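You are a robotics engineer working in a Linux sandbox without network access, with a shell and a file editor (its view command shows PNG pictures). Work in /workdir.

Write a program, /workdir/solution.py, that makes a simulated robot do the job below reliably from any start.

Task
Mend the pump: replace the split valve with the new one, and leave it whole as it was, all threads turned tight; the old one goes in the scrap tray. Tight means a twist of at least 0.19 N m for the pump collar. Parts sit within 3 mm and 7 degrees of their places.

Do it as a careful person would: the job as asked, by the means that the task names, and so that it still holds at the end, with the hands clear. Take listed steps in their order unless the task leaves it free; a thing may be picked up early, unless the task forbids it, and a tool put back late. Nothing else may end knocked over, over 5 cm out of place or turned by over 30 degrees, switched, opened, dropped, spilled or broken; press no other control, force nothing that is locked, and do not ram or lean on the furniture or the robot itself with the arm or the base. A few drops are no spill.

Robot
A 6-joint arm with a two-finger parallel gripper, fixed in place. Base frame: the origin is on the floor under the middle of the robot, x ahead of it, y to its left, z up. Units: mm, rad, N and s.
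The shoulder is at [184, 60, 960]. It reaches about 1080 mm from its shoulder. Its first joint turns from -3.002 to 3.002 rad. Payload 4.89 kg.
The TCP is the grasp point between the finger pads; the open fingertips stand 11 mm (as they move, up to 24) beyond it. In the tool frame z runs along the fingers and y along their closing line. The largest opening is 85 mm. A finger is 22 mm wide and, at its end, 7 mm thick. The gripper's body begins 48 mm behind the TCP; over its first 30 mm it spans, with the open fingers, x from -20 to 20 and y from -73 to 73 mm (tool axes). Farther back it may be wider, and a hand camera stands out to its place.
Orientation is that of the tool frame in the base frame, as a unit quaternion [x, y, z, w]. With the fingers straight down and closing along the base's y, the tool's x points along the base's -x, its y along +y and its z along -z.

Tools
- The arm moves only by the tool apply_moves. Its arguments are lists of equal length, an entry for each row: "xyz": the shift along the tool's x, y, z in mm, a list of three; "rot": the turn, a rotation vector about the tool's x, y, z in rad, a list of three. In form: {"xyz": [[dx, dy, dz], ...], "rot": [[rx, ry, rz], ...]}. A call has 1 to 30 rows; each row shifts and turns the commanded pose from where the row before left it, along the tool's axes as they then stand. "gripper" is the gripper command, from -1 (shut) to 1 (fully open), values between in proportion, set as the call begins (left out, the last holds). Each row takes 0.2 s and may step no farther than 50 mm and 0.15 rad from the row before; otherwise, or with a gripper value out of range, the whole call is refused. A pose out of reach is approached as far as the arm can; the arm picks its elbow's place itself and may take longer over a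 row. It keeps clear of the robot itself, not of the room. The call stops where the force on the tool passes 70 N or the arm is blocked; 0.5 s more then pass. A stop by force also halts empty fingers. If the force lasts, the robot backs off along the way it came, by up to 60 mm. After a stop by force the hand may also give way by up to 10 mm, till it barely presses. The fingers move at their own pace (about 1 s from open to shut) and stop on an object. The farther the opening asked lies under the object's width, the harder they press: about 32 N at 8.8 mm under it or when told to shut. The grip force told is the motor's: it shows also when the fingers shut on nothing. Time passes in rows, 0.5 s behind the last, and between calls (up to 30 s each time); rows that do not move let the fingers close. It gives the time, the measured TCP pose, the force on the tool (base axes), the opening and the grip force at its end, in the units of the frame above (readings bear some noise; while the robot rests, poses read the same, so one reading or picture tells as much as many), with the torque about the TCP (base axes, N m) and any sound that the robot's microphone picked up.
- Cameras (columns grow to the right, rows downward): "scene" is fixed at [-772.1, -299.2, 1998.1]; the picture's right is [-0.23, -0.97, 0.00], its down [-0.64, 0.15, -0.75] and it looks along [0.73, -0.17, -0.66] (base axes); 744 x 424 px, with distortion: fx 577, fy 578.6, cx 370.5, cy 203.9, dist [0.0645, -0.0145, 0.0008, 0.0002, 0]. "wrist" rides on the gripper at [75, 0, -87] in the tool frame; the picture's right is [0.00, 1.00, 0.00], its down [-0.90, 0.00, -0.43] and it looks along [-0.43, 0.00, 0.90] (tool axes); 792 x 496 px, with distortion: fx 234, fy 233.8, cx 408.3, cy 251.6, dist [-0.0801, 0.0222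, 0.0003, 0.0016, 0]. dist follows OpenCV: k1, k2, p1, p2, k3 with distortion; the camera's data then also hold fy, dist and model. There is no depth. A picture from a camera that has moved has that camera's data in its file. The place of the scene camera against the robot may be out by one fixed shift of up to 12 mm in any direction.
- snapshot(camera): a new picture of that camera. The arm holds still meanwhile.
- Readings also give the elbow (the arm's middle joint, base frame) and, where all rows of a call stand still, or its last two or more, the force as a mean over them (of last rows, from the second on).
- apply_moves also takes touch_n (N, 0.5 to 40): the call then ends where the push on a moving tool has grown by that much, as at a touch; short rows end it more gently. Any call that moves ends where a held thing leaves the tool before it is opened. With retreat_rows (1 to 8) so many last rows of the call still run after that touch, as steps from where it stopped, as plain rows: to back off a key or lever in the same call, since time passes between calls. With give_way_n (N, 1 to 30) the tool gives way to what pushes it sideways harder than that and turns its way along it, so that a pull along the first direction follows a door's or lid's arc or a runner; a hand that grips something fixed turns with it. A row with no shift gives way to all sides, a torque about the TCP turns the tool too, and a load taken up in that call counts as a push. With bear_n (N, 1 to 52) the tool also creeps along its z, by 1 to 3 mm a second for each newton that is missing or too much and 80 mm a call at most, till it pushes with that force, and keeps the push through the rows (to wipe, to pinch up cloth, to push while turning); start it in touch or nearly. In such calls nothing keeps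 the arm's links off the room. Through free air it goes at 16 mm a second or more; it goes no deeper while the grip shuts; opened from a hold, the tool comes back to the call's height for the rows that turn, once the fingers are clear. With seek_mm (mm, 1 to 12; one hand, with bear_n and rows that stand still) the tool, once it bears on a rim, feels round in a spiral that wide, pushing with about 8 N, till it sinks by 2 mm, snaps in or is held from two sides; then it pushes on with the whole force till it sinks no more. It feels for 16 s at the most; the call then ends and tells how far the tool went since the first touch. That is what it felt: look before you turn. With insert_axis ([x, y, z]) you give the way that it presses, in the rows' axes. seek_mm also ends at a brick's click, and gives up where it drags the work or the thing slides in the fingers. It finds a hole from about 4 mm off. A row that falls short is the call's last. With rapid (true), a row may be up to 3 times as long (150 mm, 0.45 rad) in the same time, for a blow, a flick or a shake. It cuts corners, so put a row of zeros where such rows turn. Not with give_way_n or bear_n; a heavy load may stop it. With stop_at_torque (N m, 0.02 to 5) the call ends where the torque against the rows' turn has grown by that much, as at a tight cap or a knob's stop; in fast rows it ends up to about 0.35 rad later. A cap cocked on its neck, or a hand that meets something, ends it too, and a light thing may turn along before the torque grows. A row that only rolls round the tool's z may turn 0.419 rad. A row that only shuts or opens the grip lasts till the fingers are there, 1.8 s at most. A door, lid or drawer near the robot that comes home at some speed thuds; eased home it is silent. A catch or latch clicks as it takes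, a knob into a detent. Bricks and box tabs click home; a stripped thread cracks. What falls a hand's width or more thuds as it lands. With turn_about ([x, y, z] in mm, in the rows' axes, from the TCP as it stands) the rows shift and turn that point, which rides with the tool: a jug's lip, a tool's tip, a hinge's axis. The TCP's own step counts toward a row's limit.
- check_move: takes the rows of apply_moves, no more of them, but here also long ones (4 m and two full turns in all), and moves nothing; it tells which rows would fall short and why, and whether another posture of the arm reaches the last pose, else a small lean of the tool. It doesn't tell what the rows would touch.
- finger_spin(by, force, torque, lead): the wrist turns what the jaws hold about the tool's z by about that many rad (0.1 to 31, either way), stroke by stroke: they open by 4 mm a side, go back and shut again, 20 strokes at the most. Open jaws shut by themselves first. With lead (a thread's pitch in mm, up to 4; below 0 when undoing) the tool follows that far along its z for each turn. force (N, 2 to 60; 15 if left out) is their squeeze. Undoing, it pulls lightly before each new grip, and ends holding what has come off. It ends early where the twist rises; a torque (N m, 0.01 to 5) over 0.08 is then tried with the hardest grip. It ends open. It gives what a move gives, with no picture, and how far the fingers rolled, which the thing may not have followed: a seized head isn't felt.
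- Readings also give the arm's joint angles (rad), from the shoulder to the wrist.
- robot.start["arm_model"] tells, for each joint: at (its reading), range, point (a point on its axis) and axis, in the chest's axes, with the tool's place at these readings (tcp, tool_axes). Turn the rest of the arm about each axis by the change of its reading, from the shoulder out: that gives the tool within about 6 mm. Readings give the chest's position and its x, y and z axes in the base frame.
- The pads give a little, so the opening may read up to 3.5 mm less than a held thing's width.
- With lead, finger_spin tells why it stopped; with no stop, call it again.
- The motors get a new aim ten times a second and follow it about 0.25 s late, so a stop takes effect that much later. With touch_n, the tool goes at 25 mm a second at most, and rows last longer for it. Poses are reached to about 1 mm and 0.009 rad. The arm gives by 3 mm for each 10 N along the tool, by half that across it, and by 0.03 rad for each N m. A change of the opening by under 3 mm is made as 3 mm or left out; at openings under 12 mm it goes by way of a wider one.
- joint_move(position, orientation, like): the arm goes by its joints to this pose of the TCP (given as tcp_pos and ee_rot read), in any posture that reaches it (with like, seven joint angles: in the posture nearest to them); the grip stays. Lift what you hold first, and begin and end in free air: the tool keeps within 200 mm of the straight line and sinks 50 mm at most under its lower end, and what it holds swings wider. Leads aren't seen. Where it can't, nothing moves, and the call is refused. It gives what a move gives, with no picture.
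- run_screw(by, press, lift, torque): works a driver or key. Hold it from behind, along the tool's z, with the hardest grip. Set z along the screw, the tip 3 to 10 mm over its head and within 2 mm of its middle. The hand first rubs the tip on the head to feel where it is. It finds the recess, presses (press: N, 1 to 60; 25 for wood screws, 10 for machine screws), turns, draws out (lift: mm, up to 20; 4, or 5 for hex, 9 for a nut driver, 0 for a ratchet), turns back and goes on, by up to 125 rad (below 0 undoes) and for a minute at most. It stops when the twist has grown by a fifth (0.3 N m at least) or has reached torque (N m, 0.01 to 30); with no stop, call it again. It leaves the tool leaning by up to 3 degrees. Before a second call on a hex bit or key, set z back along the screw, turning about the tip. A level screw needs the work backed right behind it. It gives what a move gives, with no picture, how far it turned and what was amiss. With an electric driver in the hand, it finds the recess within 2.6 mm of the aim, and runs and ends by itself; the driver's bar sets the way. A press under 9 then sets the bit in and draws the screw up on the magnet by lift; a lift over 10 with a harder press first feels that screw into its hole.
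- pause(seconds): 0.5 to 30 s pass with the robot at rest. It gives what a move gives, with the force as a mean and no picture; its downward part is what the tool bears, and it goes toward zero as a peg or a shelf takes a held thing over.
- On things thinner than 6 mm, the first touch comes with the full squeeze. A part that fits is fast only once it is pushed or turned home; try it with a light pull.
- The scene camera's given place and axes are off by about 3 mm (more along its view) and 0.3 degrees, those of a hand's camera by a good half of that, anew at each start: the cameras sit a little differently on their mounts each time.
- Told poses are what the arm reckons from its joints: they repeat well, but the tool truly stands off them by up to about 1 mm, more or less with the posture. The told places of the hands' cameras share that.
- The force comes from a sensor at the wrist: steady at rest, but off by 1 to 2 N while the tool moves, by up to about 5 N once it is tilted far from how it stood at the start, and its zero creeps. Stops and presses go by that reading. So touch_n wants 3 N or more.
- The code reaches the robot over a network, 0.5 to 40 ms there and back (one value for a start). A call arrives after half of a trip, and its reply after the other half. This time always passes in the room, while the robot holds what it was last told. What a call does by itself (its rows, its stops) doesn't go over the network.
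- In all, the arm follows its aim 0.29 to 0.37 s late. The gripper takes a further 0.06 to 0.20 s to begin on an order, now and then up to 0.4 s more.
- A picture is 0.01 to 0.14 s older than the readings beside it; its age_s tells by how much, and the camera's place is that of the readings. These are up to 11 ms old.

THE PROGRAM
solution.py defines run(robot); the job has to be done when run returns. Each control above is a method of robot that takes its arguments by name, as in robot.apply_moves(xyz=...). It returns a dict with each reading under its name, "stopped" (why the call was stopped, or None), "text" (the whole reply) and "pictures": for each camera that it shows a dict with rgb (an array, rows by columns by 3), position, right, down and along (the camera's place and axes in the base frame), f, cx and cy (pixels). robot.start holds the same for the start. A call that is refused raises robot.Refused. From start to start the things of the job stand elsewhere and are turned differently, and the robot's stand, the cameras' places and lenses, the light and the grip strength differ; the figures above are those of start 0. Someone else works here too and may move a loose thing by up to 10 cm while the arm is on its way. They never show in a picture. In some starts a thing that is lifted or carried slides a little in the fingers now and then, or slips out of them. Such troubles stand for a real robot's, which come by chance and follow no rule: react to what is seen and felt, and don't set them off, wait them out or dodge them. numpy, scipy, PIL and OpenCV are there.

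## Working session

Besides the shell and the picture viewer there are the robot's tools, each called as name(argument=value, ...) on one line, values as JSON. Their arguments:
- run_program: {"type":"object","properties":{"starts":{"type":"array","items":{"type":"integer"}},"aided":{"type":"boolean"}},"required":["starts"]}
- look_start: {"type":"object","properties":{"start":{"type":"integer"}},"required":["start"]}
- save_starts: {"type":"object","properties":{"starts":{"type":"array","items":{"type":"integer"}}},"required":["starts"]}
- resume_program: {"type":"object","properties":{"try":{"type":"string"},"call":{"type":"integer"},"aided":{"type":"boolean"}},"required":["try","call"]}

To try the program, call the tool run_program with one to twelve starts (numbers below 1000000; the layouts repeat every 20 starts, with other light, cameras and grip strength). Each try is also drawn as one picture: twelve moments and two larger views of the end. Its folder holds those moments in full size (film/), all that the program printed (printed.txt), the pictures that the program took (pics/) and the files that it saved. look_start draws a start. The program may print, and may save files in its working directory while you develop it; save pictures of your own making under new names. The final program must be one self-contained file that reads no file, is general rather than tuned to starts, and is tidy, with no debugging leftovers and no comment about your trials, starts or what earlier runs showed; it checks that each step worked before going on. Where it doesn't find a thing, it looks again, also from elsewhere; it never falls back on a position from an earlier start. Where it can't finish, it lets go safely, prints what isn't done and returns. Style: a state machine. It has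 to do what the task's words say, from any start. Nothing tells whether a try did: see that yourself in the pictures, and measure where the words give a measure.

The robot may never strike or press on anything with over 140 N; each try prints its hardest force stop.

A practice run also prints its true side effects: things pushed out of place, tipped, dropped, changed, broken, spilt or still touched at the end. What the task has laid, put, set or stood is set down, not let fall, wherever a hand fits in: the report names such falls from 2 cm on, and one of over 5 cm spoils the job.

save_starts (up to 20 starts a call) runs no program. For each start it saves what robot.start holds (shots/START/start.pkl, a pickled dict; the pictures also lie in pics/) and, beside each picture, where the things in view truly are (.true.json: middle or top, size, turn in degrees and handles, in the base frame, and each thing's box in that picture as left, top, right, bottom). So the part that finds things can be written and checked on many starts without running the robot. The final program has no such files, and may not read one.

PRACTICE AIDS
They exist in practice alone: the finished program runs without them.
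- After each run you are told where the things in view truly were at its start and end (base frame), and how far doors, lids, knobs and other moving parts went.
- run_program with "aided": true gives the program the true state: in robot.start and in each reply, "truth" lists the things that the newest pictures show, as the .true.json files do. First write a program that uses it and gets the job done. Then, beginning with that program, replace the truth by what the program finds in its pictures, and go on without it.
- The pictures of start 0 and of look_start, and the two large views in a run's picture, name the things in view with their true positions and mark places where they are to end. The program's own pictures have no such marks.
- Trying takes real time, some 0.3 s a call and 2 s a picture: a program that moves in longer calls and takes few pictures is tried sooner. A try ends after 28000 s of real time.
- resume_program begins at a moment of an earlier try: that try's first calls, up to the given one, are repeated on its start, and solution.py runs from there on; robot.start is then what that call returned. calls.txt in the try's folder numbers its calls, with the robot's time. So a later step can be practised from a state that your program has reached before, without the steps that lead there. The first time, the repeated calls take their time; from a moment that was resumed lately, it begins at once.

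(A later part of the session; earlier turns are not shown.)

```bash
cd /workdir/dev; cat p1_vision.py
```

```text
"""Mend the sauce pump: strip it, swap the split valve for the new one, rebuild it.

Units are mm, rad and N, in the robot's base frame unless a name says otherwise.
Every part is a solid of revolution; its pose is its foot (the middle of its
underside) and its axis (a unit vector from the foot towards its top).
"""
import collections
import enum
import functools
import itertools

import cv2
import numpy as np
from scipy.spatial.transform import Rotation

UP = np.array([0.0, 0.0, 1.0])
TOOL_X, TOOL_Y, TOOL_Z = np.eye(3)
STILL = np.zeros(3)


# ---------------------------------------------------------------- geometry

def unit(v):
    return v / np.linalg.norm(v, axis=-1, keepdims=True)


def level(angle):
    """The horizontal unit vector with this bearing."""
    return np.array([np.cos(angle), np.sin(angle), 0.0])


def bearing(v):
    return np.arctan2(v[1], v[0])


def wrap(angle):
    return (angle + np.pi) % (2 * np.pi) - np.pi


def span(a, b):
    """Horizontal distance between points."""
    return np.linalg.norm((np.asarray(a) - b)[..., :2], axis=-1)


def at_height(point, z):
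    return np.array([point[0], point[1], z])


def turn(rotvec):
    return Rotation.from_rotvec(rotvec).as_matrix()


def frame(z, x):
    """A rotation matrix with this z axis, and its x axis as near to x as can be."""
    x = x - z * (x @ z)
    x = unit(x if np.linalg.norm(x) > 1e-6 else np.cross(z, [0.6, 0.8, 0.1]))
    return np.column_stack([x, np.cross(z, x), z])


def grid(*axes):
    return np.array(list(itertools.product(*axes)), float)


class Shape:
    """A solid of revolution, given by its anticlockwise (radius, height) profile."""

    CELLS_PER_MM = 4

    def __init__(self, profile):
        self.profile = np.array(profile, float)
        self.radius, self.height = self.profile.max(axis=0)
        sides = unit(np.roll(self.profile, -1, axis=0) - self.profile)
        self.normals = np.column_stack([sides[:, 1], -sides[:, 0]])
        cells = np.round(self.profile * self.CELLS_PER_MM).astype(np.int32)
        solid = cv2.fillPoly(np.zeros(cells.max(axis=0)[::-1] + 4, np.uint8), [cells], 1)
        self.solid = cv2.erode(solid, np.ones((5, 5), np.uint8)) > 0

    def outline(self, foot, axis, eye, step):
        """Points and tangents of the contours and sharp rims that show from eye."""
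        axes = frame(axis, eye - foot)
        eye = (eye - foot) @ axes
        points, tangents = [], []
        for i, (r, h) in enumerate(self.profile):
            before, after = self.normals[i - 1], self.normals[i]
            if r > 2 and before[0] * after[1] - before[1] * after[0] > 0:
                phi = np.linspace(0, 2 * np.pi, 2 * int(np.pi * r / step + 2), endpoint=False)
                facing = [n[0] * (eye[0] * np.cos(phi) - r) + n[1] * (eye[2] - h) > 0
                          for n in (before, after)]
                sharp = before @ after < 0.5
                phi = phi[facing[0] | facing[1] if sharp else facing[0] ^ facing[1]]
                points.append(np.column_stack([r * np.cos(phi), r * np.sin(phi), h + 0 * phi]))
                tangents.append(np.column_stack([-np.sin(phi), np.cos(phi), 0 * phi]))
            if after[0] > 0.1:
                cos = (r - after[1] / after[0] * (eye[2] - h)) / max(eye[0], 1e-6)
                r_end, h_end = self.profile[(i + 1) % len(self.profile)]
                count = max(1, round(np.hypot(r_end - r, h_end - h) / step))
                for sin in np.sqrt(1 - cos ** 2) * np.array([1, -1]) if abs(cos) < 1 else ():
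                    start = np.array([r * cos, r * sin, h])
                    line = np.array([r_end * cos, r_end * sin, h_end]) - start
                    points.append(start + np.outer((np.arange(count) + 0.5) / count, line))
                    tangents.append(np.tile(unit(line), (count, 1)))
        points, tangents = np.vstack(points), np.vstack(tangents)
        shown = ~self.hides(points, eye)
        return foot + points[shown] @ axes.T, tangents[shown] @ axes.T

    def hides(self, points, eye):
        """Which points the solid hides from eye, both in the solid's own frame."""
        depths = np.arange(1.0, np.hypot(2 * self.radius, self.height), 2.0)
        rays = points[:, None] + unit(eye - points)[:, None] * depths[:, None]
        col = (np.hypot(rays[..., 0], rays[..., 1]) * self.CELLS_PER_MM).astype(int)
        row = np.floor(rays[..., 2] * self.CELLS_PER_MM).astype(int)
        rows, cols = self.solid.shape
        inside = self.solid[np.clip(row, -1, rows - 1), np.minimum(col, cols - 1)]
        return inside.any(axis=1)

    def slices(self, foot, axis):
        """The outer surface, as point sets whose convex hulls make up the solid."""
        phi = np.linspace(0, 2 * np.pi, 24, endpoint=False)
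        ring = np.column_stack([np.cos(phi), np.sin(phi), 0 * phi]) @ frame(axis, TOOL_X).T
        ends = zip(self.profile, np.roll(self.profile, -1, axis=0), self.normals)
        return [np.vstack([foot + h * axis + r * ring for r, h in (a, b)])
                for a, b, normal in ends if normal[0] > 0.1]

    def rest(self, point, axis):
        """Where the foot is when the solid rests with its middle over point."""
        radii, heights = self.profile.T
        lowest = np.min(heights * axis[2] - radii * np.hypot(axis[0], axis[1]))
        return point - at_height(axis, 0) * self.height / 2 - lowest * UP


VALVE = Shape([(0, 0), (10, 0), (10, 23.5), (3.2, 33), (0, 34)])
VALVE_TOP = Shape([(0, 12), (10, 12), (10, 23.5), (3.2, 33), (0, 34)])    # over its pocket
BARREL = Shape([(11.5, 0), (19.5, 0), (19.5, 4), (15, 4), (15, 64), (11.5, 64)])
BARREL_MOUTH = Shape([(0, 63.9), (11.5, 63.9), (11.5, 64), (0, 64)])
COLLAR = Shape([(20.5, 0), (26, 0), (26, 19), (16.3, 19), (16.3, 13), (20.5, 13)])
PLUNGER = Shape([(0, 0), (10.8, 0), (10.8, 30), (14.5, 30), (14.5, 40), (5, 40), (5, 56),
                 (11, 56), (11, 70), (20, 70), (20, 77), (19.1, 79.1), (17, 80), (0, 80)])
# These have their foot on the table, under the pump.
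KNOB = Shape([(0, 201), (20, 201), (20, 208), (19.1, 210.1), (17, 211), (0, 211)])
TANK = Shape([(0, 0), (81, 0), (78.5, 85), (0, 85)])
NECK = Shape([(0, 84), (19.7, 84), (19.7, 97), (0, 97)])
# The whole pump from its lid up.
PUMP = Shape([(0, 84), (78.5, 84), (78.5, 85), (20, 85), (20, 88), (26, 88), (26, 107),
              (15, 107), (15, 171), (5, 171), (5, 187), (11, 187), (11, 201), (20, 201),
              (20, 208), (19.1, 210.1), (17, 211), (0, 211)])

WORKTOP = 750.0    # a usual table height, to aim the first look
# Heights over the table.
LID, NECK_TOP, SPOUT_TOP, TRAY_FLOOR, TRAY_RIM, CARD_TOP = 85, 97, 128, 4, 30, 270
TRAY_SIZE = np.array([130.0, 100.0])
LUG_RADIUS, LUG_TOP = 102, 8
# The spout's riser and arm, and points on the arm's edges; x runs out from the pump's axis.
SPOUT_BOXES = (((53, 67), (-7, 7), (LID, SPOUT_TOP)), ((53, 138), (-7, 7), (105, SPOUT_TOP)))
SPOUT_EDGES = grid(np.linspace(75, 115, 11), (-4.5, 4.5), (121,))


def fingertip(opening):
    """How far the fingertips stand beyond the TCP."""
    return np.sqrt(57.2 ** 2 - (opening / 2 - 5.5) ** 2) - 32.8


# ---------------------------------------------------------------- pictures

TABLE_COLOUR = (-0.18, -0.15, np.log(175))    # log red to green, blue to green, and green


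class View:
    """One picture of the wrist camera, with its colours taken against the table's."""

    def __init__(self, reply, shift=STILL):
        picture = reply["pictures"]["wrist"]
        self.tcp = np.array(reply["tcp_pos"], float)
        self.rot = Rotation.from_quat(reply["ee_rot"]).as_matrix()
        self.eye = np.array(picture["position"], float) + self.rot @ shift
        self.axes = np.array([picture[k] for k in ("right", "down", "along")], float)
        self.focal = np.array([picture["f"], picture.get("fy", picture["f"])])
        self.centre = np.array([picture["cx"], picture["cy"]])
        self.dist = np.array(picture.get("dist", np.zeros(5)), float)
        self.rgb = np.asarray(picture["rgb"])
        self.size = self.rgb.shape[:2]
        self.clear = ~self.mask(self.hand_solids(reply["opening"]), grow=1)
        self.measure_colours()

    def hand_solids(self, opening):
        half, tip = opening / 2, fingertip(opening)
        solids = [np.vstack([grid((-9, 9), (-60, 60), (-48,)), grid((-22, 22), (-60, 60), (-56, -75))])]
        for side in (np.array([1, 1, 1]), np.array([1, -1, 1])):
            pad = grid((-11, 11), (half, half + 7.5), (tip, tip - 38))
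            back = grid((-8, 8), (half + 7, half + 15), (tip - 20, tip - 38))
            links = np.vstack([grid((-19, 19), (half + 1, half + 28), (tip - 40, tip - 46)),
                               grid((-22, 22), (5, 90), (-75,))])
            solids += [np.vstack([pad, back]) * side, links * side]
        return [self.tcp + solid @ self.rot.T for solid in solids]

    def measure_colours(self):
        """Sets redness, blueness and lightness as log ratios to the green table top."""
        r, g, b = np.log(cv2.GaussianBlur(np.float32(self.rgb), (0, 0), 0.8) + 8).transpose(2, 0, 1)
        red, blue = r - g, b - g
        green = (self.clear & (g > np.log(70)) & (red < -0.02) & (red > -0.42)
                 & (blue < 0.02) & (red + blue < -0.14))
        enough = green.sum() > 1500
        usual = [np.median(c[green]) for c in (red, blue, g)] if enough else TABLE_COLOUR
        self.red, self.blue, self.light = red - usual[0], blue - usual[1], g - usual[2]
        self.white = np.exp(usual[2])
        self.table = enough & self.clear & (np.hypot(self.red, self.blue) < 0.085) & (self.light > -0.75)

    def project(self, points):
        local = (points - self.eye) @ self.axes.T
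        flat = np.clip(local[..., :2] / np.maximum(local[..., 2:], 1.0), -4, 4)
        x, y = flat[..., 0], flat[..., 1]
        k1, k2, p1, p2, k3 = self.dist
        r2 = np.minimum(x * x + y * y, 4.5)
        radial = 1 + r2 * (k1 + r2 * (k2 + r2 * k3))
        bent = np.stack([x * radial + 2 * p1 * x * y + p2 * (r2 + 2 * x * x),
                         y * radial + p1 * (r2 + 2 * y * y) + 2 * p2 * x * y], axis=-1)
        return np.where(local[..., 2:] > 1.0, bent * self.focal + self.centre, -1e3)

    def rays(self, pixels):
        flat = ((np.reshape(pixels, (-1, 1, 2)) - self.centre) / self.focal).astype(float)
        flat = cv2.undistortPointsIter(flat, np.eye(3), self.dist, None, None, (3, 30, 1e-6))
        return unit(np.column_stack([flat[:, 0], np.ones(len(flat))]) @ self.axes)

    def pixel_size(self, point):
        return max((point - self.eye) @ self.axes[2], 50.0) / self.focal[0]

    def sample(self, image, pixels):
        """The image at the nearest pixels; zero outside the picture."""
        col, row = np.moveaxis(np.round(pixels).astype(int), -1, 0)
        inside = (col >= 0) & (row >= 0) & (col < self.size[1]) & (row < self.size[0])
        return image[row * inside, col * inside] * inside

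    def mask(self, solids, grow=0):
        """The pixels that these convex point sets cover."""
        image = np.zeros(self.size, np.uint8)
        for solid in solids:
            ahead = solid[(solid - self.eye) @ self.axes[2] > 5]
            if len(ahead) > 2:
                hull = cv2.convexHull(np.round(self.project(ahead) * 4).astype(np.int32))
                cv2.fillConvexPoly(image, hull, 1, shift=2)
        return cv2.dilate(image, np.ones((2 * grow + 1,) * 2, np.uint8)) > 0

    def blobs(self, mask, least=12):
        """The outer contours of the patches of a mask."""
        mask = cv2.morphologyEx((mask & self.clear).astype(np.uint8), cv2.MORPH_CLOSE,
                                np.ones((3, 3), np.uint8))
        contours, nesting = cv2.findContours(mask, cv2.RETR_CCOMP, cv2.CHAIN_APPROX_NONE)
        return [c for i, c in enumerate(contours)
                if nesting[0, i, 3] < 0 and cv2.contourArea(c) >= least]

    @functools.lru_cache(maxsize=2)
    def gradients(self, blur, zoom):
        """The products xx, xy and yy of the slopes of the enlarged log picture."""
        gain = 0.145 * zoom * np.hypot(blur, 0.8)
        products = 0
        for channel in cv2.split(np.log(self.rgb / self.white + 0.15, dtype=np.float32)):
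            fine = cv2.resize(channel, None, fx=zoom, fy=zoom, interpolation=cv2.INTER_CUBIC)
            fine = cv2.GaussianBlur(fine, (0, 0), zoom * blur)
            dx, dy = (cv2.Sobel(fine, cv2.CV_32F, *d, scale=gain) for d in ((1, 0), (0, 1)))
            products += cv2.merge([dx * dx, dx * dy, dy * dy])
        return products

    def edge_strength(self, points, tangents, blur):
        """How strongly the picture shows an edge along each tangent (arrays of n by m)."""
        pixels = self.project(points)
        tx, ty = np.moveaxis(unit(self.project(points + 0.3 * tangents) - pixels + 1e-9), -1, 0)
        zoom = 2 if blur < 1.5 else 1
        where = (zoom * (pixels + 0.5) - 0.5).astype(np.float32)
        products = cv2.remap(self.gradients(blur, zoom), where, None, cv2.INTER_LINEAR)
        xx, xy, yy = np.moveaxis(products, -1, 0)
        along = np.maximum(xx * tx * tx + 2 * xy * tx * ty + yy * ty * ty, 0)
        across = np.maximum(xx + yy - along, 0)
        return np.maximum(np.sqrt(across) - np.sqrt(along), 0)


def is_blue(view):
    return view.blue - view.red > 0.7


def is_brown(view):
    return (view.red > 0.25) & (view.red < 0.9) & (view.blue < -0.1) & (view.light < -0.3)


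def is_dark(view):
    return view.light < -0.8


def is_black(view):
    return is_dark(view) & (np.hypot(view.red, view.blue) < 0.45)


def is_red(view, purity=0.62):
    """Red plastic, which glare makes pale but not orange like brick or wood."""
    return (view.red > 0.5) & (view.red + view.blue > purity)


def is_steel(view):
    return ~view.table & (np.hypot(view.red, view.blue) < 0.45)


class Fit:
    """A shape's pose as one view shows it; support is the share of its edges seen."""

    def __init__(self, foot, axis, score=0.0, support=0.0):
        self.foot, self.axis, self.score, self.support = foot, axis, score, support

    def middle(self, shape):
        return self.foot + self.axis * shape.height / 2


def best_step(view, shape, pose, freedoms, steps, blur, usable, cost=None):
    """The best of the poses that these steps along the freedoms lead to.

    A freedom is a shift and a turn about the shape's middle, as one row of six.
    """
    middle = pose.middle(shape)
    spacing = max(1.5 * blur, 1.5) * view.pixel_size(middle)
    points, tangents = shape.outline(pose.foot, pose.axis, view.eye, spacing)
    keep = view.sample(usable, view.project(points))
    if keep.sum() < max(12, 0.25 * len(keep)):
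        return Fit(pose.foot, pose.axis)
    points, tangents = points[keep] - middle, tangents[keep]
    fits = []
    for moves in np.array_split(steps @ freedoms, len(steps) // 150 + 1):
        turns = turn(-moves[:, 3:])    # transposed, to act on rows
        middles, axes = middle + moves[:, :3], pose.axis @ turns
        strength = view.edge_strength(points @ turns + middles[:, None], tangents @ turns, blur)
        feet = middles - axes * shape.height / 2
        scores = np.log1p(strength / 0.04).mean(axis=1) - (cost(feet, axes) if cost else 0)
        best = np.argmax(scores)
        fits.append(Fit(feet[best], axes[best], scores[best], (strength[best] > 0.025).mean()))
    return max(fits, key=lambda found: found.score)


def fit(view, shape, pose, freedoms, reach, usable=None, cost=None):
    """Fits the shape's edges to the picture, from pose and up to reach steps away."""
    usable = view.clear if usable is None else usable
    pixel = view.pixel_size(pose.middle(shape))
    starts = [pose]
    if reach > 2 * pixel:
        count = min(int(np.ceil(reach / (2 * pixel))), 12)
        wide = grid(*[np.linspace(-reach, reach, 2 * count + 1)] * len(freedoms))
        starts.append(best_step(view, shape, pose, freedoms, wide, 1.6, usable, cost))
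    near = grid(*[(0, -1, 1, -2, 2)] * len(freedoms))
    fits = []
    for found in starts:
        for size in (0.9, 0.7, 0.4, 0.25, 0.12):
            found = best_step(view, shape, found, freedoms, near * size * pixel, 0.6, usable, cost)
        fits.append(found)
    return max(fits, key=lambda found: found.score)


SLIDE = np.eye(6)[:2]
SHIFT = np.eye(6)[:3]


def slide_and_swing(shape):
    return np.vstack([SLIDE, np.r_[STILL, UP * 2 / shape.height]])


def centroid(contour):
    moments = cv2.moments(contour)
    return np.array([moments["m10"], moments["m01"]]) / moments["m00"]


def fit_pump(view, foot, reach):
    """Fits the whole pump sideways and along the line of sight to its knob."""
    ray = unit(foot + PUMP.height * UP - view.eye)
    return fit(view, PUMP, Fit(foot, UP), np.vstack([SLIDE, np.r_[4 * ray, STILL]]), reach)


def sight_pump(view):
    """The best fit of the whole pump under any red patch that could be its knob."""
    guesses = []
    for purity in (0.65, 0.95, 1.2):
        for blob in view.blobs(is_red(view, purity), least=60):
            _, (width, length), _ = cv2.minAreaRect(blob)
            if width * length > 1.7 * cv2.contourArea(blob) or not 0.5 < width / length < 2:
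                continue
            ray = view.rays(centroid(blob))[0]
            distance = 0.93 * 20 / np.sqrt(1 - np.median(view.rays(blob) @ ray) ** 2)
            foot = view.eye + ray * distance - (PUMP.height - 5) * UP
            if (ray[2] < -0.4 and abs(foot[2] - WORKTOP) < 150
                    and all(np.linalg.norm(foot - other) > 15 for other, _ in guesses)):
                guesses.append((foot, 0.035 * distance))
    fits = [fit_pump(view, foot, reach) for foot, reach in guesses]
    return max(fits, key=lambda found: found.score, default=None)
```

```bash
cd /workdir/dev; cat p2_arm.py p3_bench.py
```

```text
# ---------------------------------------------------------------- the arm

BASE = np.array([60.0, 0.0, 960.0])    # on the first joint's axis, at shoulder height
UPPER_ARM, FOREARM = 425.0, 392.0
REACH = UPPER_ARM + FOREARM - 9        # just short of straight
MAX_ROLL = 2.85
TRAVEL_STEP, CARRY_STEP, FEEL_STEP = 40.0, 20.0, 2.5    # mm for each row
TOUCH = 4.0
RING = np.array([level(angle) for angle in np.linspace(0, 2 * np.pi, 16, endpoint=False)])
WRIST_HOUSING = np.vstack([62 * RING - 30 * UP, 42 * RING - 55 * UP, 20 * RING - 62 * UP])
# In the tool frame: the camera, and points on its box and on the gripper's body.
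CAMERA = np.array([75.0, 0.0, -87.0])
HAND_BODY = np.vstack([grid((55, 76, 97), (-24, 0, 24), (-72, -91, -110))]
                      + [43 * RING - back * TOOL_Z for back in range(80, 200, 22)])

Pose = collections.namedtuple("Pose", "tcp rot")


class Mishap(Exception):
    """A step did not work out."""


def wrist_joints(tcp, along):
    """The middles of the three wrist joints, from the hand back."""
    last = tcp - 242 * along
    heading = bearing(last - BASE) - np.arcsin(134 / max(span(last, BASE), 135))
    side = level(heading + np.pi / 2)
    middle = last - 100 * unit(np.cross(along, side))
    return last, middle, middle - 134 * side


def elbow(wrist):
    """The middle of the elbow, given that of the wrist joint next to it."""
    length = np.linalg.norm(wrist - BASE)
    along = (length ** 2 + UPPER_ARM ** 2 - FOREARM ** 2) / (2 * length)
    rise = np.sqrt(max(UPPER_ARM ** 2 - along ** 2, 0))
    return BASE + frame(unit(wrist - BASE), UP) @ [rise, 0, along]


def overreach(tcp, along):
    return np.linalg.norm(wrist_joints(tcp, along)[2] - BASE) - REACH


def rolled(tcp, along, roll):
    """The pose that points along this way, with the last joint at roll."""
    last, middle, _ = wrist_joints(tcp, along)
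    return Pose(tcp, frame(along, middle - last) @ turn(roll * TOOL_Z))


def roll_of(pose):
    return bearing(pose.rot[:, 0] @ rolled(pose.tcp, pose.rot[:, 2], 0).rot)


def reachable(pose):
    return overreach(pose.tcp, pose.rot[:, 2]) <= 0 and abs(roll_of(pose)) < MAX_ROLL


def drawn_in(tcp, along, roll):
    """Like rolled, but drawn in towards the robot as far as the reach demands."""
    for _ in range(3):
        tcp = tcp - level(bearing(tcp - BASE)) * 1.1 * max(overreach(tcp, along), 0)
    return rolled(tcp, along, roll)


def viewpoint(tcp, roll=0.0, lean=0.0):
    """A pose that looks down from tcp, leaning outwards where that is far off."""
    lean = np.clip(overreach(tcp, -UP) / 250, lean, 0.5)
    return drawn_in(tcp, np.sin(lean) * level(bearing(tcp - BASE)) - np.cos(lean) * UP, roll)


def raised(pose, by):
    return Pose(pose.tcp + by * UP, pose.rot)


def difference(start, end):
    """The shift (base axes) and the turn (tool axes) from one pose to another."""
    return end.tcp - start.tcp, Rotation.from_matrix(start.rot.T @ end.rot).as_rotvec()


def sweep(start, end, z, step):
    """Poses at height z, on an arc round the robot from over start to over end."""
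    first, last = (np.r_[bearing(p.tcp - BASE), span(p.tcp, BASE), roll_of(p), p.rot[:, 2]]
                   for p in (start, end))
    change = last - first
    change[0] = wrap(change[0])
    length = np.hypot(change[0] * max(first[1], last[1]), change[1])
    turning = abs(change[0]) + abs(change[2]) + np.linalg.norm(change[3:])
    shares = np.linspace(0, 1, int(max(length / step, turning / 0.13)) + 2)
    return [drawn_in(at_height(BASE + radius * level(angle), z), unit(np.array(along)), roll)
            for angle, radius, roll, *along in first + np.outer(shares, change)]


def hand_points(pose, opening):
    """Points on the fingers, gripper, camera, wrist and forearm that could meet something."""
    half, tip = opening / 2, fingertip(opening)
    finger = np.vstack([grid((-11, 0, 11), (half, half + 7), (tip, tip - 12)),
                        grid((-9, 0, 9), (half + 15,), (tip - 20,)),
                        grid((-19, -6, 6, 19), (half + 14, half + 28), (tip - 40,)),
                        grid((-20, -7, 7, 20), np.linspace(6, 72, 6), (-52, -70))])
    local = np.vstack([finger, finger * [1, -1, 1], HAND_BODY])
    joints = wrist_joints(pose.tcp, pose.rot[:, 2])
    forearm = np.linspace(joints[2], elbow(joints[2]), 12)[2:, None] + 32 * RING[::4] - 45 * UP
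    return np.vstack([pose.tcp + local @ pose.rot.T, *forearm]
                     + [joint + WRIST_HOUSING for joint in joints])


class Arm:
    """The robot's controls and its latest readings.

    Rows start from the commanded pose, which the robot does not tell; aim is its estimate.
    """

    def __init__(self, robot):
        self.robot = robot
        self.held = None
        self.read(robot.start)

    def read(self, reply, aim=None):
        """Takes in a reply, and raises a mishap if the part in the hand has gone."""
        self.readings, self.stopped = reply, reply["stopped"]
        self.pose = Pose(np.array(reply["tcp_pos"], float),
                         Rotation.from_quat(reply["ee_rot"]).as_matrix())
        self.opening, self.squeeze = reply["opening"], reply["finger_force"]
        self.aim = self.pose
        if aim and not self.stopped:
            shift, rotvec = difference(aim, self.pose)
            if np.linalg.norm(shift) < 3 and np.linalg.norm(rotvec) < 0.03:
                self.aim = Pose(aim.tcp + 0.3 * shift, aim.rot @ turn(0.3 * rotvec))
        if self.held and (self.opening < self.held.width - 6 or "left the tool" in reply["text"]):
            part = self.held
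            part.pose, part.where = part.held_at(self.pose), Where.MISSING
            self.open_to(part.opening)
            raise Mishap(f"the {part.name} slipped out of the fingers")

    def follow(self, poses, step, **options):
        """Moves straight from pose to pose, and tells whether it was stopped on the way."""
        rows, (tcp, rot) = [], self.aim
        for pose in poses:
            shift, rotvec = difference(Pose(tcp, rot), pose)
            count = int(max(np.linalg.norm(shift) / step, np.linalg.norm(rotvec) / 0.145)) + 1
            for _ in range(count):
                row = (shift @ rot / count).tolist(), (rotvec / count).tolist()
                tcp, rot = tcp + shift / count, rot @ turn(rotvec / count)
                rows.append((*row, Pose(tcp, rot)))
        rows.append(([0, 0, 0], [0, 0, 0], Pose(tcp, rot)))
        for first in range(0, len(rows), 30):
            shifts, turns, aims = zip(*rows[first:first + 30])
            self.read(self.robot.apply_moves(xyz=list(shifts), rot=list(turns), **options), aims[-1])
            if self.stopped:
                return True
        return False

    def move(self, *poses):
        """Moves through free air."""
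        if self.follow(poses, 1.05 * (CARRY_STEP if self.held else TRAVEL_STEP)):
            raise Mishap(f"the arm was stopped: {self.stopped}")

    def adjust(self, pose):
        """Moves to a pose, unless it is as good as there."""
        shift, rotvec = difference(self.aim, pose)
        if np.linalg.norm(shift) > 0.4 or np.linalg.norm(rotvec) > 0.01:
            self.move(pose)

    def cross(self, goal, z=0.0):
        """Goes up to at least height z, round the robot to over the goal, and down to it."""
        z = max(z, self.aim.tcp[2], goal.tcp[2])
        path = sweep(self.aim, goal, z, CARRY_STEP if self.held else TRAVEL_STEP)
        if z > self.aim.tcp[2] + 2:
            self.move(path[0])
        self.move(*path)
        self.adjust(goal)

    def feel(self, pose, step=FEEL_STEP, force=TOUCH):
        """Moves slowly towards a pose, and tells whether it touched something first."""
        return self.follow([pose], step, touch_n=force)

    def press(self, force, **options):
        """Bears straight down with this force."""
        self.read(self.robot.apply_moves(xyz=[[0, 0, 0]] * 8, rot=[[0, 0, 0]] * 8, bear_n=force,
                                         insert_axis=(-UP @ self.pose.rot).tolist(), **options))

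    def set_gripper(self, command):
        self.read(self.robot.apply_moves(xyz=[[0, 0, 0]], rot=[[0, 0, 0]], gripper=command), self.aim)

    def open_to(self, opening):
        self.held = None
        if abs(opening - self.opening) > 2 or self.squeeze > 2:
            self.set_gripper(min(float(opening) / 42.5 - 1, 1.0))

    def shut(self):
        self.set_gripper(-1.0)

    def holds(self, width):
        return self.squeeze > 5 and width - 4.5 < self.opening < width + 2.5

    def spin(self, **options):
        self.held = None
        self.read(self.robot.finger_spin(force=30, **options))

    def look(self, shift=STILL):
        return View({**self.readings, **self.robot.snapshot(camera="wrist")}, shift)


# ---------------------------------------------------------------- the parts and the table

UPRIGHT, LYING, INVERTED = "upright", "lying", "inverted"
Where = enum.Enum("Where", "SEATED LOOSE HELD MISSING")


def attitude(axis):
    return UPRIGHT if axis[2] > 0.7 else INVERTED if axis[2] < -0.7 else LYING


def in_frame(hand, pose):
    """A part's pose in the tool frame, once the fingers have centred it."""
    foot, axis = (pose.foot - hand.tcp) @ hand.rot, pose.axis @ hand.rot
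    return Fit(foot * [1, 0, 1], unit(axis * [1, 0, 1]))


class Looks(collections.namedtuple("Looks", "shape colour share")):
    """A shape, a test for its colour, and the least share of its pixels that pass it."""

    def coloured(self, view, pose, usable):
        inside = view.mask(self.shape.slices(pose.foot, pose.axis)) & usable
        return self.colour(view)[inside].sum() / max(inside.sum(), 1)

    def matches(self, view, found, usable, least_score=1.0):
        return (found.support > 0.62 and found.score > least_score
                and self.coloured(view, found, usable) > self.share)


class Part:
    """A loose part: how it looks, where to grip it, and where it is thought to be.

    crown is what shows of it in the pump, where that differs from its looks. seat
    is its foot's height over the table there, and entry that of the first rim
    which it passes on its way in. grips gives, for each way that it can rest, the
    height along it and the width at which it is gripped; bite is how far the
    fingertips go past that height. slope is its axis's rise when it lies.
    """

    def __init__(self, name, looks, crown=None, *, seat, entry, grips, bite, slope=0.0):
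        self.name, self.looks, self.crown, self.shape = name, looks, crown or looks, looks.shape
        self.seat, self.entry, self.grips, self.bite, self.slope = seat, entry, grips, bite, slope
        self.opening = 2 * self.shape.radius + 13
        self.pose = None        # where it was last seen, put or lost
        self.where = Where.MISSING
        self.in_hand = None     # its pose in the tool frame, while it is held
        self.width = 0.0        # its width between the fingers
        self.regrips = 0        # how often it was set down to mend a grip that had slid
        self.failed = []        # the hand's rotations in grasps and pushes that came to nothing

    @property
    def seated(self):
        return self.where is Where.SEATED

    @property
    def known(self):
        return self.where in (Where.SEATED, Where.LOOSE)

    @property
    def middle(self):
        return self.pose.middle(self.shape)

    def solids(self, pose=None):
        pose = pose or self.pose
        return self.shape.slices(pose.foot, pose.axis)

    def held_at(self, hand):
        return Fit(hand.tcp + hand.rot @ self.in_hand.foot, hand.rot @ self.in_hand.axis)

    def resting_axes(self, way, across):
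        """The axes, square to across, with which it rests in this way."""
        if way != LYING:
            return [UP if way == UPRIGHT else -UP]
        return [sign * np.cos(self.slope) * np.cross(UP, across) + np.sin(self.slope) * UP
                for sign in (1, -1)]

    def freedoms(self, axis):
        return slide_and_swing(self.shape) if attitude(axis) == LYING else SLIDE


def pump_parts():
    def valve(name, colour, share):
        return Part(name, Looks(VALVE, colour, share), Looks(VALVE_TOP, colour, share),
                    seat=LID, entry=NECK_TOP, bite=6.2, grips={UPRIGHT: (22, 20), LYING: (13.5, 20)})

    return (Part("plunger", Looks(PLUNGER, is_red, 0.15),
                 seat=131, entry=161, bite=15.5, slope=0.131,
                 grips={UPRIGHT: (75, 40), LYING: (35, 29), INVERTED: (35, 29)}),
            Part("collar", Looks(COLLAR, is_black, 0.4),
                 seat=88, entry=161, bite=5.6,
                 grips={UPRIGHT: (13, 52), LYING: (13, 52), INVERTED: (6, 52)}),
            Part("barrel", Looks(BARREL, is_steel, 0.15), Looks(BARREL_MOUTH, is_dark, 0.6),
                 seat=NECK_TOP, entry=119, bite=15.6, slope=-0.075,
                 grips={UPRIGHT: (50, 30), LYING: (38, 30), INVERTED: (26, 30)}),
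            valve("split valve", is_brown, 0.3),
            valve("new valve", is_blue, 0.5))


Tray = collections.namedtuple("Tray", "middle corners")


class Bench:
    """The table round the pump, as a map of cells, and the things on it."""

    CELL, HALF = 4.0, 150
    LEVELS = (0, 12, 32, 60, 100, 150, 210)

    def __init__(self, pump, parts):
        self.pump, self.parts = pump, parts
        self.spout = self.tray = None
        steps = np.arange(-self.HALF, self.HALF + 1) * self.CELL
        self.offsets = np.dstack([*np.meshgrid(steps, steps), np.zeros((len(steps),) * 2)])
        self.radii = np.linalg.norm(self.offsets, axis=2)
        self.filled = np.full(self.radii.shape, CARD_TOP, np.float32)
        self.top = np.zeros(self.radii.shape, bool)
        self.clutter = self.filled

    @property
    def cells(self):
        return self.pump + self.offsets

    def index(self, points):
        """The columns and rows of the cells under these points."""
        steps = np.round((points - self.pump)[..., :2] / self.CELL).astype(np.int32)
        return np.clip(steps + self.HALF, 0, 2 * self.HALF)

    def under(self, layer, points):
        col, row = np.moveaxis(self.index(points), -1, 0)
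        return layer[row, col]

    def footprint(self, points):
        layer = np.zeros(self.radii.shape, np.uint8)
        return cv2.fillConvexPoly(layer, cv2.convexHull(self.index(points)), 1) > 0

    def spout_solids(self):
        boxes = () if self.spout is None else SPOUT_BOXES
        return [self.pump + grid(*box) @ frame(UP, level(self.spout)).T for box in boxes]

    def fixed_solids(self):
        """The tank with its neck and spout."""
        return TANK.slices(self.pump, UP) + NECK.slices(self.pump, UP) + self.spout_solids()

    def tray_solid(self):
        return np.vstack([self.tray.corners, self.tray.corners + TRAY_RIM * UP])

    def loose(self, but=None):
        return [part for part in self.parts if part.known and part is not but]

    def carve(self, view):
        """Clears the map of whatever the table shows through in this view."""
        small = [solid for part in self.loose() if not part.seated for solid in part.solids()]
        small += [self.tray_solid()] if self.tray else []
        through = (view.table | view.mask(small, grow=3)) & ~view.mask(self.fixed_solids(), grow=2)
        near = span(self.cells, view.eye) < 2.2 * (view.eye[2] - self.pump[2])
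        for height in self.LEVELS:
            doubtful = near & (self.filled > height)
            free = view.sample(through, view.project(self.cells[doubtful] + height * UP))
            self.filled[doubtful] = np.where(free, height, self.filled[doubtful])
        bare = cv2.morphologyEx((self.filled == 0).astype(np.uint8), cv2.MORPH_OPEN, np.ones((3, 3)))
        patches, _ = cv2.findContours(bare, cv2.RETR_EXTERNAL, cv2.CHAIN_APPROX_SIMPLE)
        if patches:
            hull = cv2.convexHull(max(patches, key=cv2.contourArea))
            self.top = cv2.fillConvexPoly(0 * bare, hull, 1) > 0
        aisle = (self.distance(self.top) < 60) & (span(self.cells, BASE) < span(self.pump, BASE))
        self.clutter = cv2.morphologyEx(np.where(aisle | (self.radii < 112), 0, self.filled),
                                        cv2.MORPH_OPEN, np.ones((3, 3)))

    def relief(self, but=None):
        """The height over the table of whatever stands on each cell."""
        relief = np.maximum(self.clutter, np.float32(LUG_TOP) * (self.radii < LUG_RADIUS))
        solids = self.fixed_solids() + [s for part in self.loose(but) for s in part.solids()]
        for part in self.parts:
            if part.where is Where.MISSING:
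                solids += part.solids(Fit(self.pump + part.seat * UP, UP))
        if self.tray:
            rim = self.tray.corners + TRAY_RIM * UP
            solids += list(np.stack([rim, np.roll(rim, 1, axis=0)], axis=1))
        for solid in solids:
            covered = self.footprint(solid)
            relief[covered] = np.maximum(relief[covered], solid[:, 2].max() - self.pump[2])
        return relief

    def widened(self, relief, margin):
        size = 2 * round(margin / self.CELL) + 1
        return cv2.dilate(relief, cv2.getStructuringElement(cv2.MORPH_ELLIPSE, (size, size)))

    def depth(self, relief, points):
        """How far the deepest of these points lies under the relief."""
        return np.max(self.pump[2] + self.under(relief, points) - points[:, 2])

    def distance(self, mask):
        """How far each cell is from the nearest one outside the mask."""
        padded = np.pad(mask, 1).astype(np.uint8)
        return self.CELL * cv2.distanceTransform(padded, cv2.DIST_L2, 5)[1:-1, 1:-1]

    def free_spots(self, part):
        """Places to stand a part, the best first: roomy, near, and far from the edges."""
        room, inland = self.distance(self.relief(part) == 0), self.distance(self.top)
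        radius = span(self.cells, BASE)
        cost = (self.radii + 7 * np.maximum(105 - room, 0) + 4 * np.maximum(220 - inland, 0)
                + 3 * np.maximum(radius - 790, 0) + 3 * np.maximum(480 - radius, 0))
        cost[(room < 45) | (inland < 60)] = np.inf
        while np.isfinite(cost.min()):
            spot = self.cells[np.unravel_index(np.argmin(cost), cost.shape)]
            yield spot
            cost[span(self.cells, spot) < 70] = np.inf

    def floors(self, view):
        """The cells of the table, tray, lid and neck, each with the pixels that may surround it."""
        in_tray = self.footprint(self.tray.corners) if self.tray else np.zeros_like(self.top)
        table = self.top & (self.radii > TANK.radius) & ~in_tray & (self.clutter < CARD_TOP)
        lid = (self.radii > 25) & (self.radii < 75)
        return ((self.cells[table], view.table),
                (self.cells[in_tray] + TRAY_FLOOR * UP, is_red(view)),
                (self.cells[lid] + LID * UP, ~is_black(view)),
                (self.cells[self.radii < NECK.radius] + NECK_TOP * UP, view.clear))

    def sight_spout(self, views):
        """The bearing in which all views show the two edges of the spout's arm."""
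        angles = np.linspace(0, 2 * np.pi, 180, endpoint=False)
        axes = np.array([frame(UP, level(angle)).T for angle in angles])
        points = self.pump + SPOUT_EDGES @ axes
        tangents = np.broadcast_to(axes[:, :1], points.shape)
        seen = [np.log1p(view.edge_strength(points, tangents, 1.0) / 0.04)
                * view.sample(view.clear, view.project(points)) for view in views]
        return angles[np.argmax(np.mean(seen, axis=(0, 2)))]

    def sight_tray(self, view):
        """The red box of the tray's size that stands on the table, or None."""
        red = is_red(view) & view.clear
        box = self.top.copy()
        for height in (0, TRAY_RIM):
            box &= view.sample(red, view.project(self.cells + height * UP))
        box = cv2.morphologyEx(box.astype(np.uint8), cv2.MORPH_CLOSE, np.ones((3, 3)))
        for contour in cv2.findContours(box, cv2.RETR_EXTERNAL, cv2.CHAIN_APPROX_SIMPLE)[0]:
            centre, sides, angle = cv2.minAreaRect(contour)
            sides = (np.array(sides) + 1) * self.CELL
            if np.abs(np.sort(sides)[::-1] - TRAY_SIZE).max() < 16:
                size = TRAY_SIZE if sides[0] > sides[1] else TRAY_SIZE[::-1]
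                corners = cv2.boxPoints((centre, tuple(size / self.CELL), angle))
                corners = self.pump + np.pad(corners - self.HALF, ((0, 0), (0, 1))) * self.CELL
                return Tray(corners.mean(axis=0), corners)
        return None

    def unclaimed(self, view, part, on_lid):
        """The pixels that neither the hand nor another known thing takes up."""
        solids = [solid for other in self.loose(part) for solid in other.solids()]
        solids += self.spout_solids() if on_lid else self.fixed_solids()
        return view.clear & ~view.mask(solids, grow=1)

    def confirm(self, view, part, reach):
        """The part's fit within reach of where it is thought to be, or None."""
        if part.seated:
            return self.sight_seated(view, part)
        usable = self.unclaimed(view, part, part.middle[2] > self.pump[2] + LID)
        found = fit(view, part.shape, part.pose, part.freedoms(part.pose.axis), reach, usable)
        return found if part.looks.matches(view, found, usable, 0.8) else None

    def sight_seated(self, view, part):
        """The part's pose on its seat in the pump, or None if it does not show there."""
        seat, shape = self.pump + part.seat * UP, part.crown.shape
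        found = fit(view, shape, Fit(seat, UP), 2 * SHIFT[2:], 4)
        found = fit(view, shape, found, SLIDE, 1)
        rise = found.foot[2] - seat[2]
        if span(found.foot, seat) < 3.5 and -7 < rise < 9 and part.crown.matches(view, found, view.clear):
            return Fit(seat + max(rise, 0) * UP, UP)
        return None

    def search(self, view, part, near, radius):
        """Yields the part's likely poses within radius of near: on its seat, then on a floor."""
        seated = span(near, self.pump) < radius and self.sight_seated(view, part)
        if seated:
            yield seated
        for floor, backdrop in self.floors(view):
            yield from self.scan(view, part, floor[span(floor, near) < radius], backdrop)

    def scan(self, view, part, floor, backdrop):
        """Yields the fits of the part, in any attitude, where its colour shows over these cells."""
        if not len(floor):
            return
        shape = part.shape
        usable = self.unclaimed(view, part, floor[0, 2] > self.pump[2] + TRAY_RIM)
        window = (int(35 / view.pixel_size(at_height(view.tcp, floor[0, 2]))) | 1,) * 2
        density = cv2.blur((part.looks.colour(view) & usable).astype(np.float32), window)
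        axes = [axis for way in part.grips for angle in np.arange(12 if way == LYING else 1)
                for axis in part.resting_axes(way, level(angle * np.pi / 12))]
        rough = []
        for axis in axes:
            feet = shape.rest(floor, axis)
            feet = feet[view.sample(density, view.project(feet + axis * part.grips[UPRIGHT][0])) > 0.1]
            tiles = np.round(feet[:, :2] / 56) @ [1, 1000]
            for group in (feet[tiles == tile] for tile in np.unique(tiles)):
                start = Fit(group.mean(axis=0), axis)
                rough.append(best_step(view, shape, start, SLIDE, (group - start.foot)[:, :2], 2.0, usable))
        rough.sort(key=lambda found: -found.score)
        fits = [fit(view, shape, pose, part.freedoms(pose.axis), 5, usable) for pose in rough[:16]]
        for found in sorted(fits, key=lambda found: -found.score * found.support):
            solids = part.solids(found)
            ring = view.mask(solids, grow=7) & ~view.mask(solids, grow=2) & usable
            if part.looks.matches(view, found, usable) and backdrop[ring].sum() > 0.5 * ring.sum():
                yield found
```

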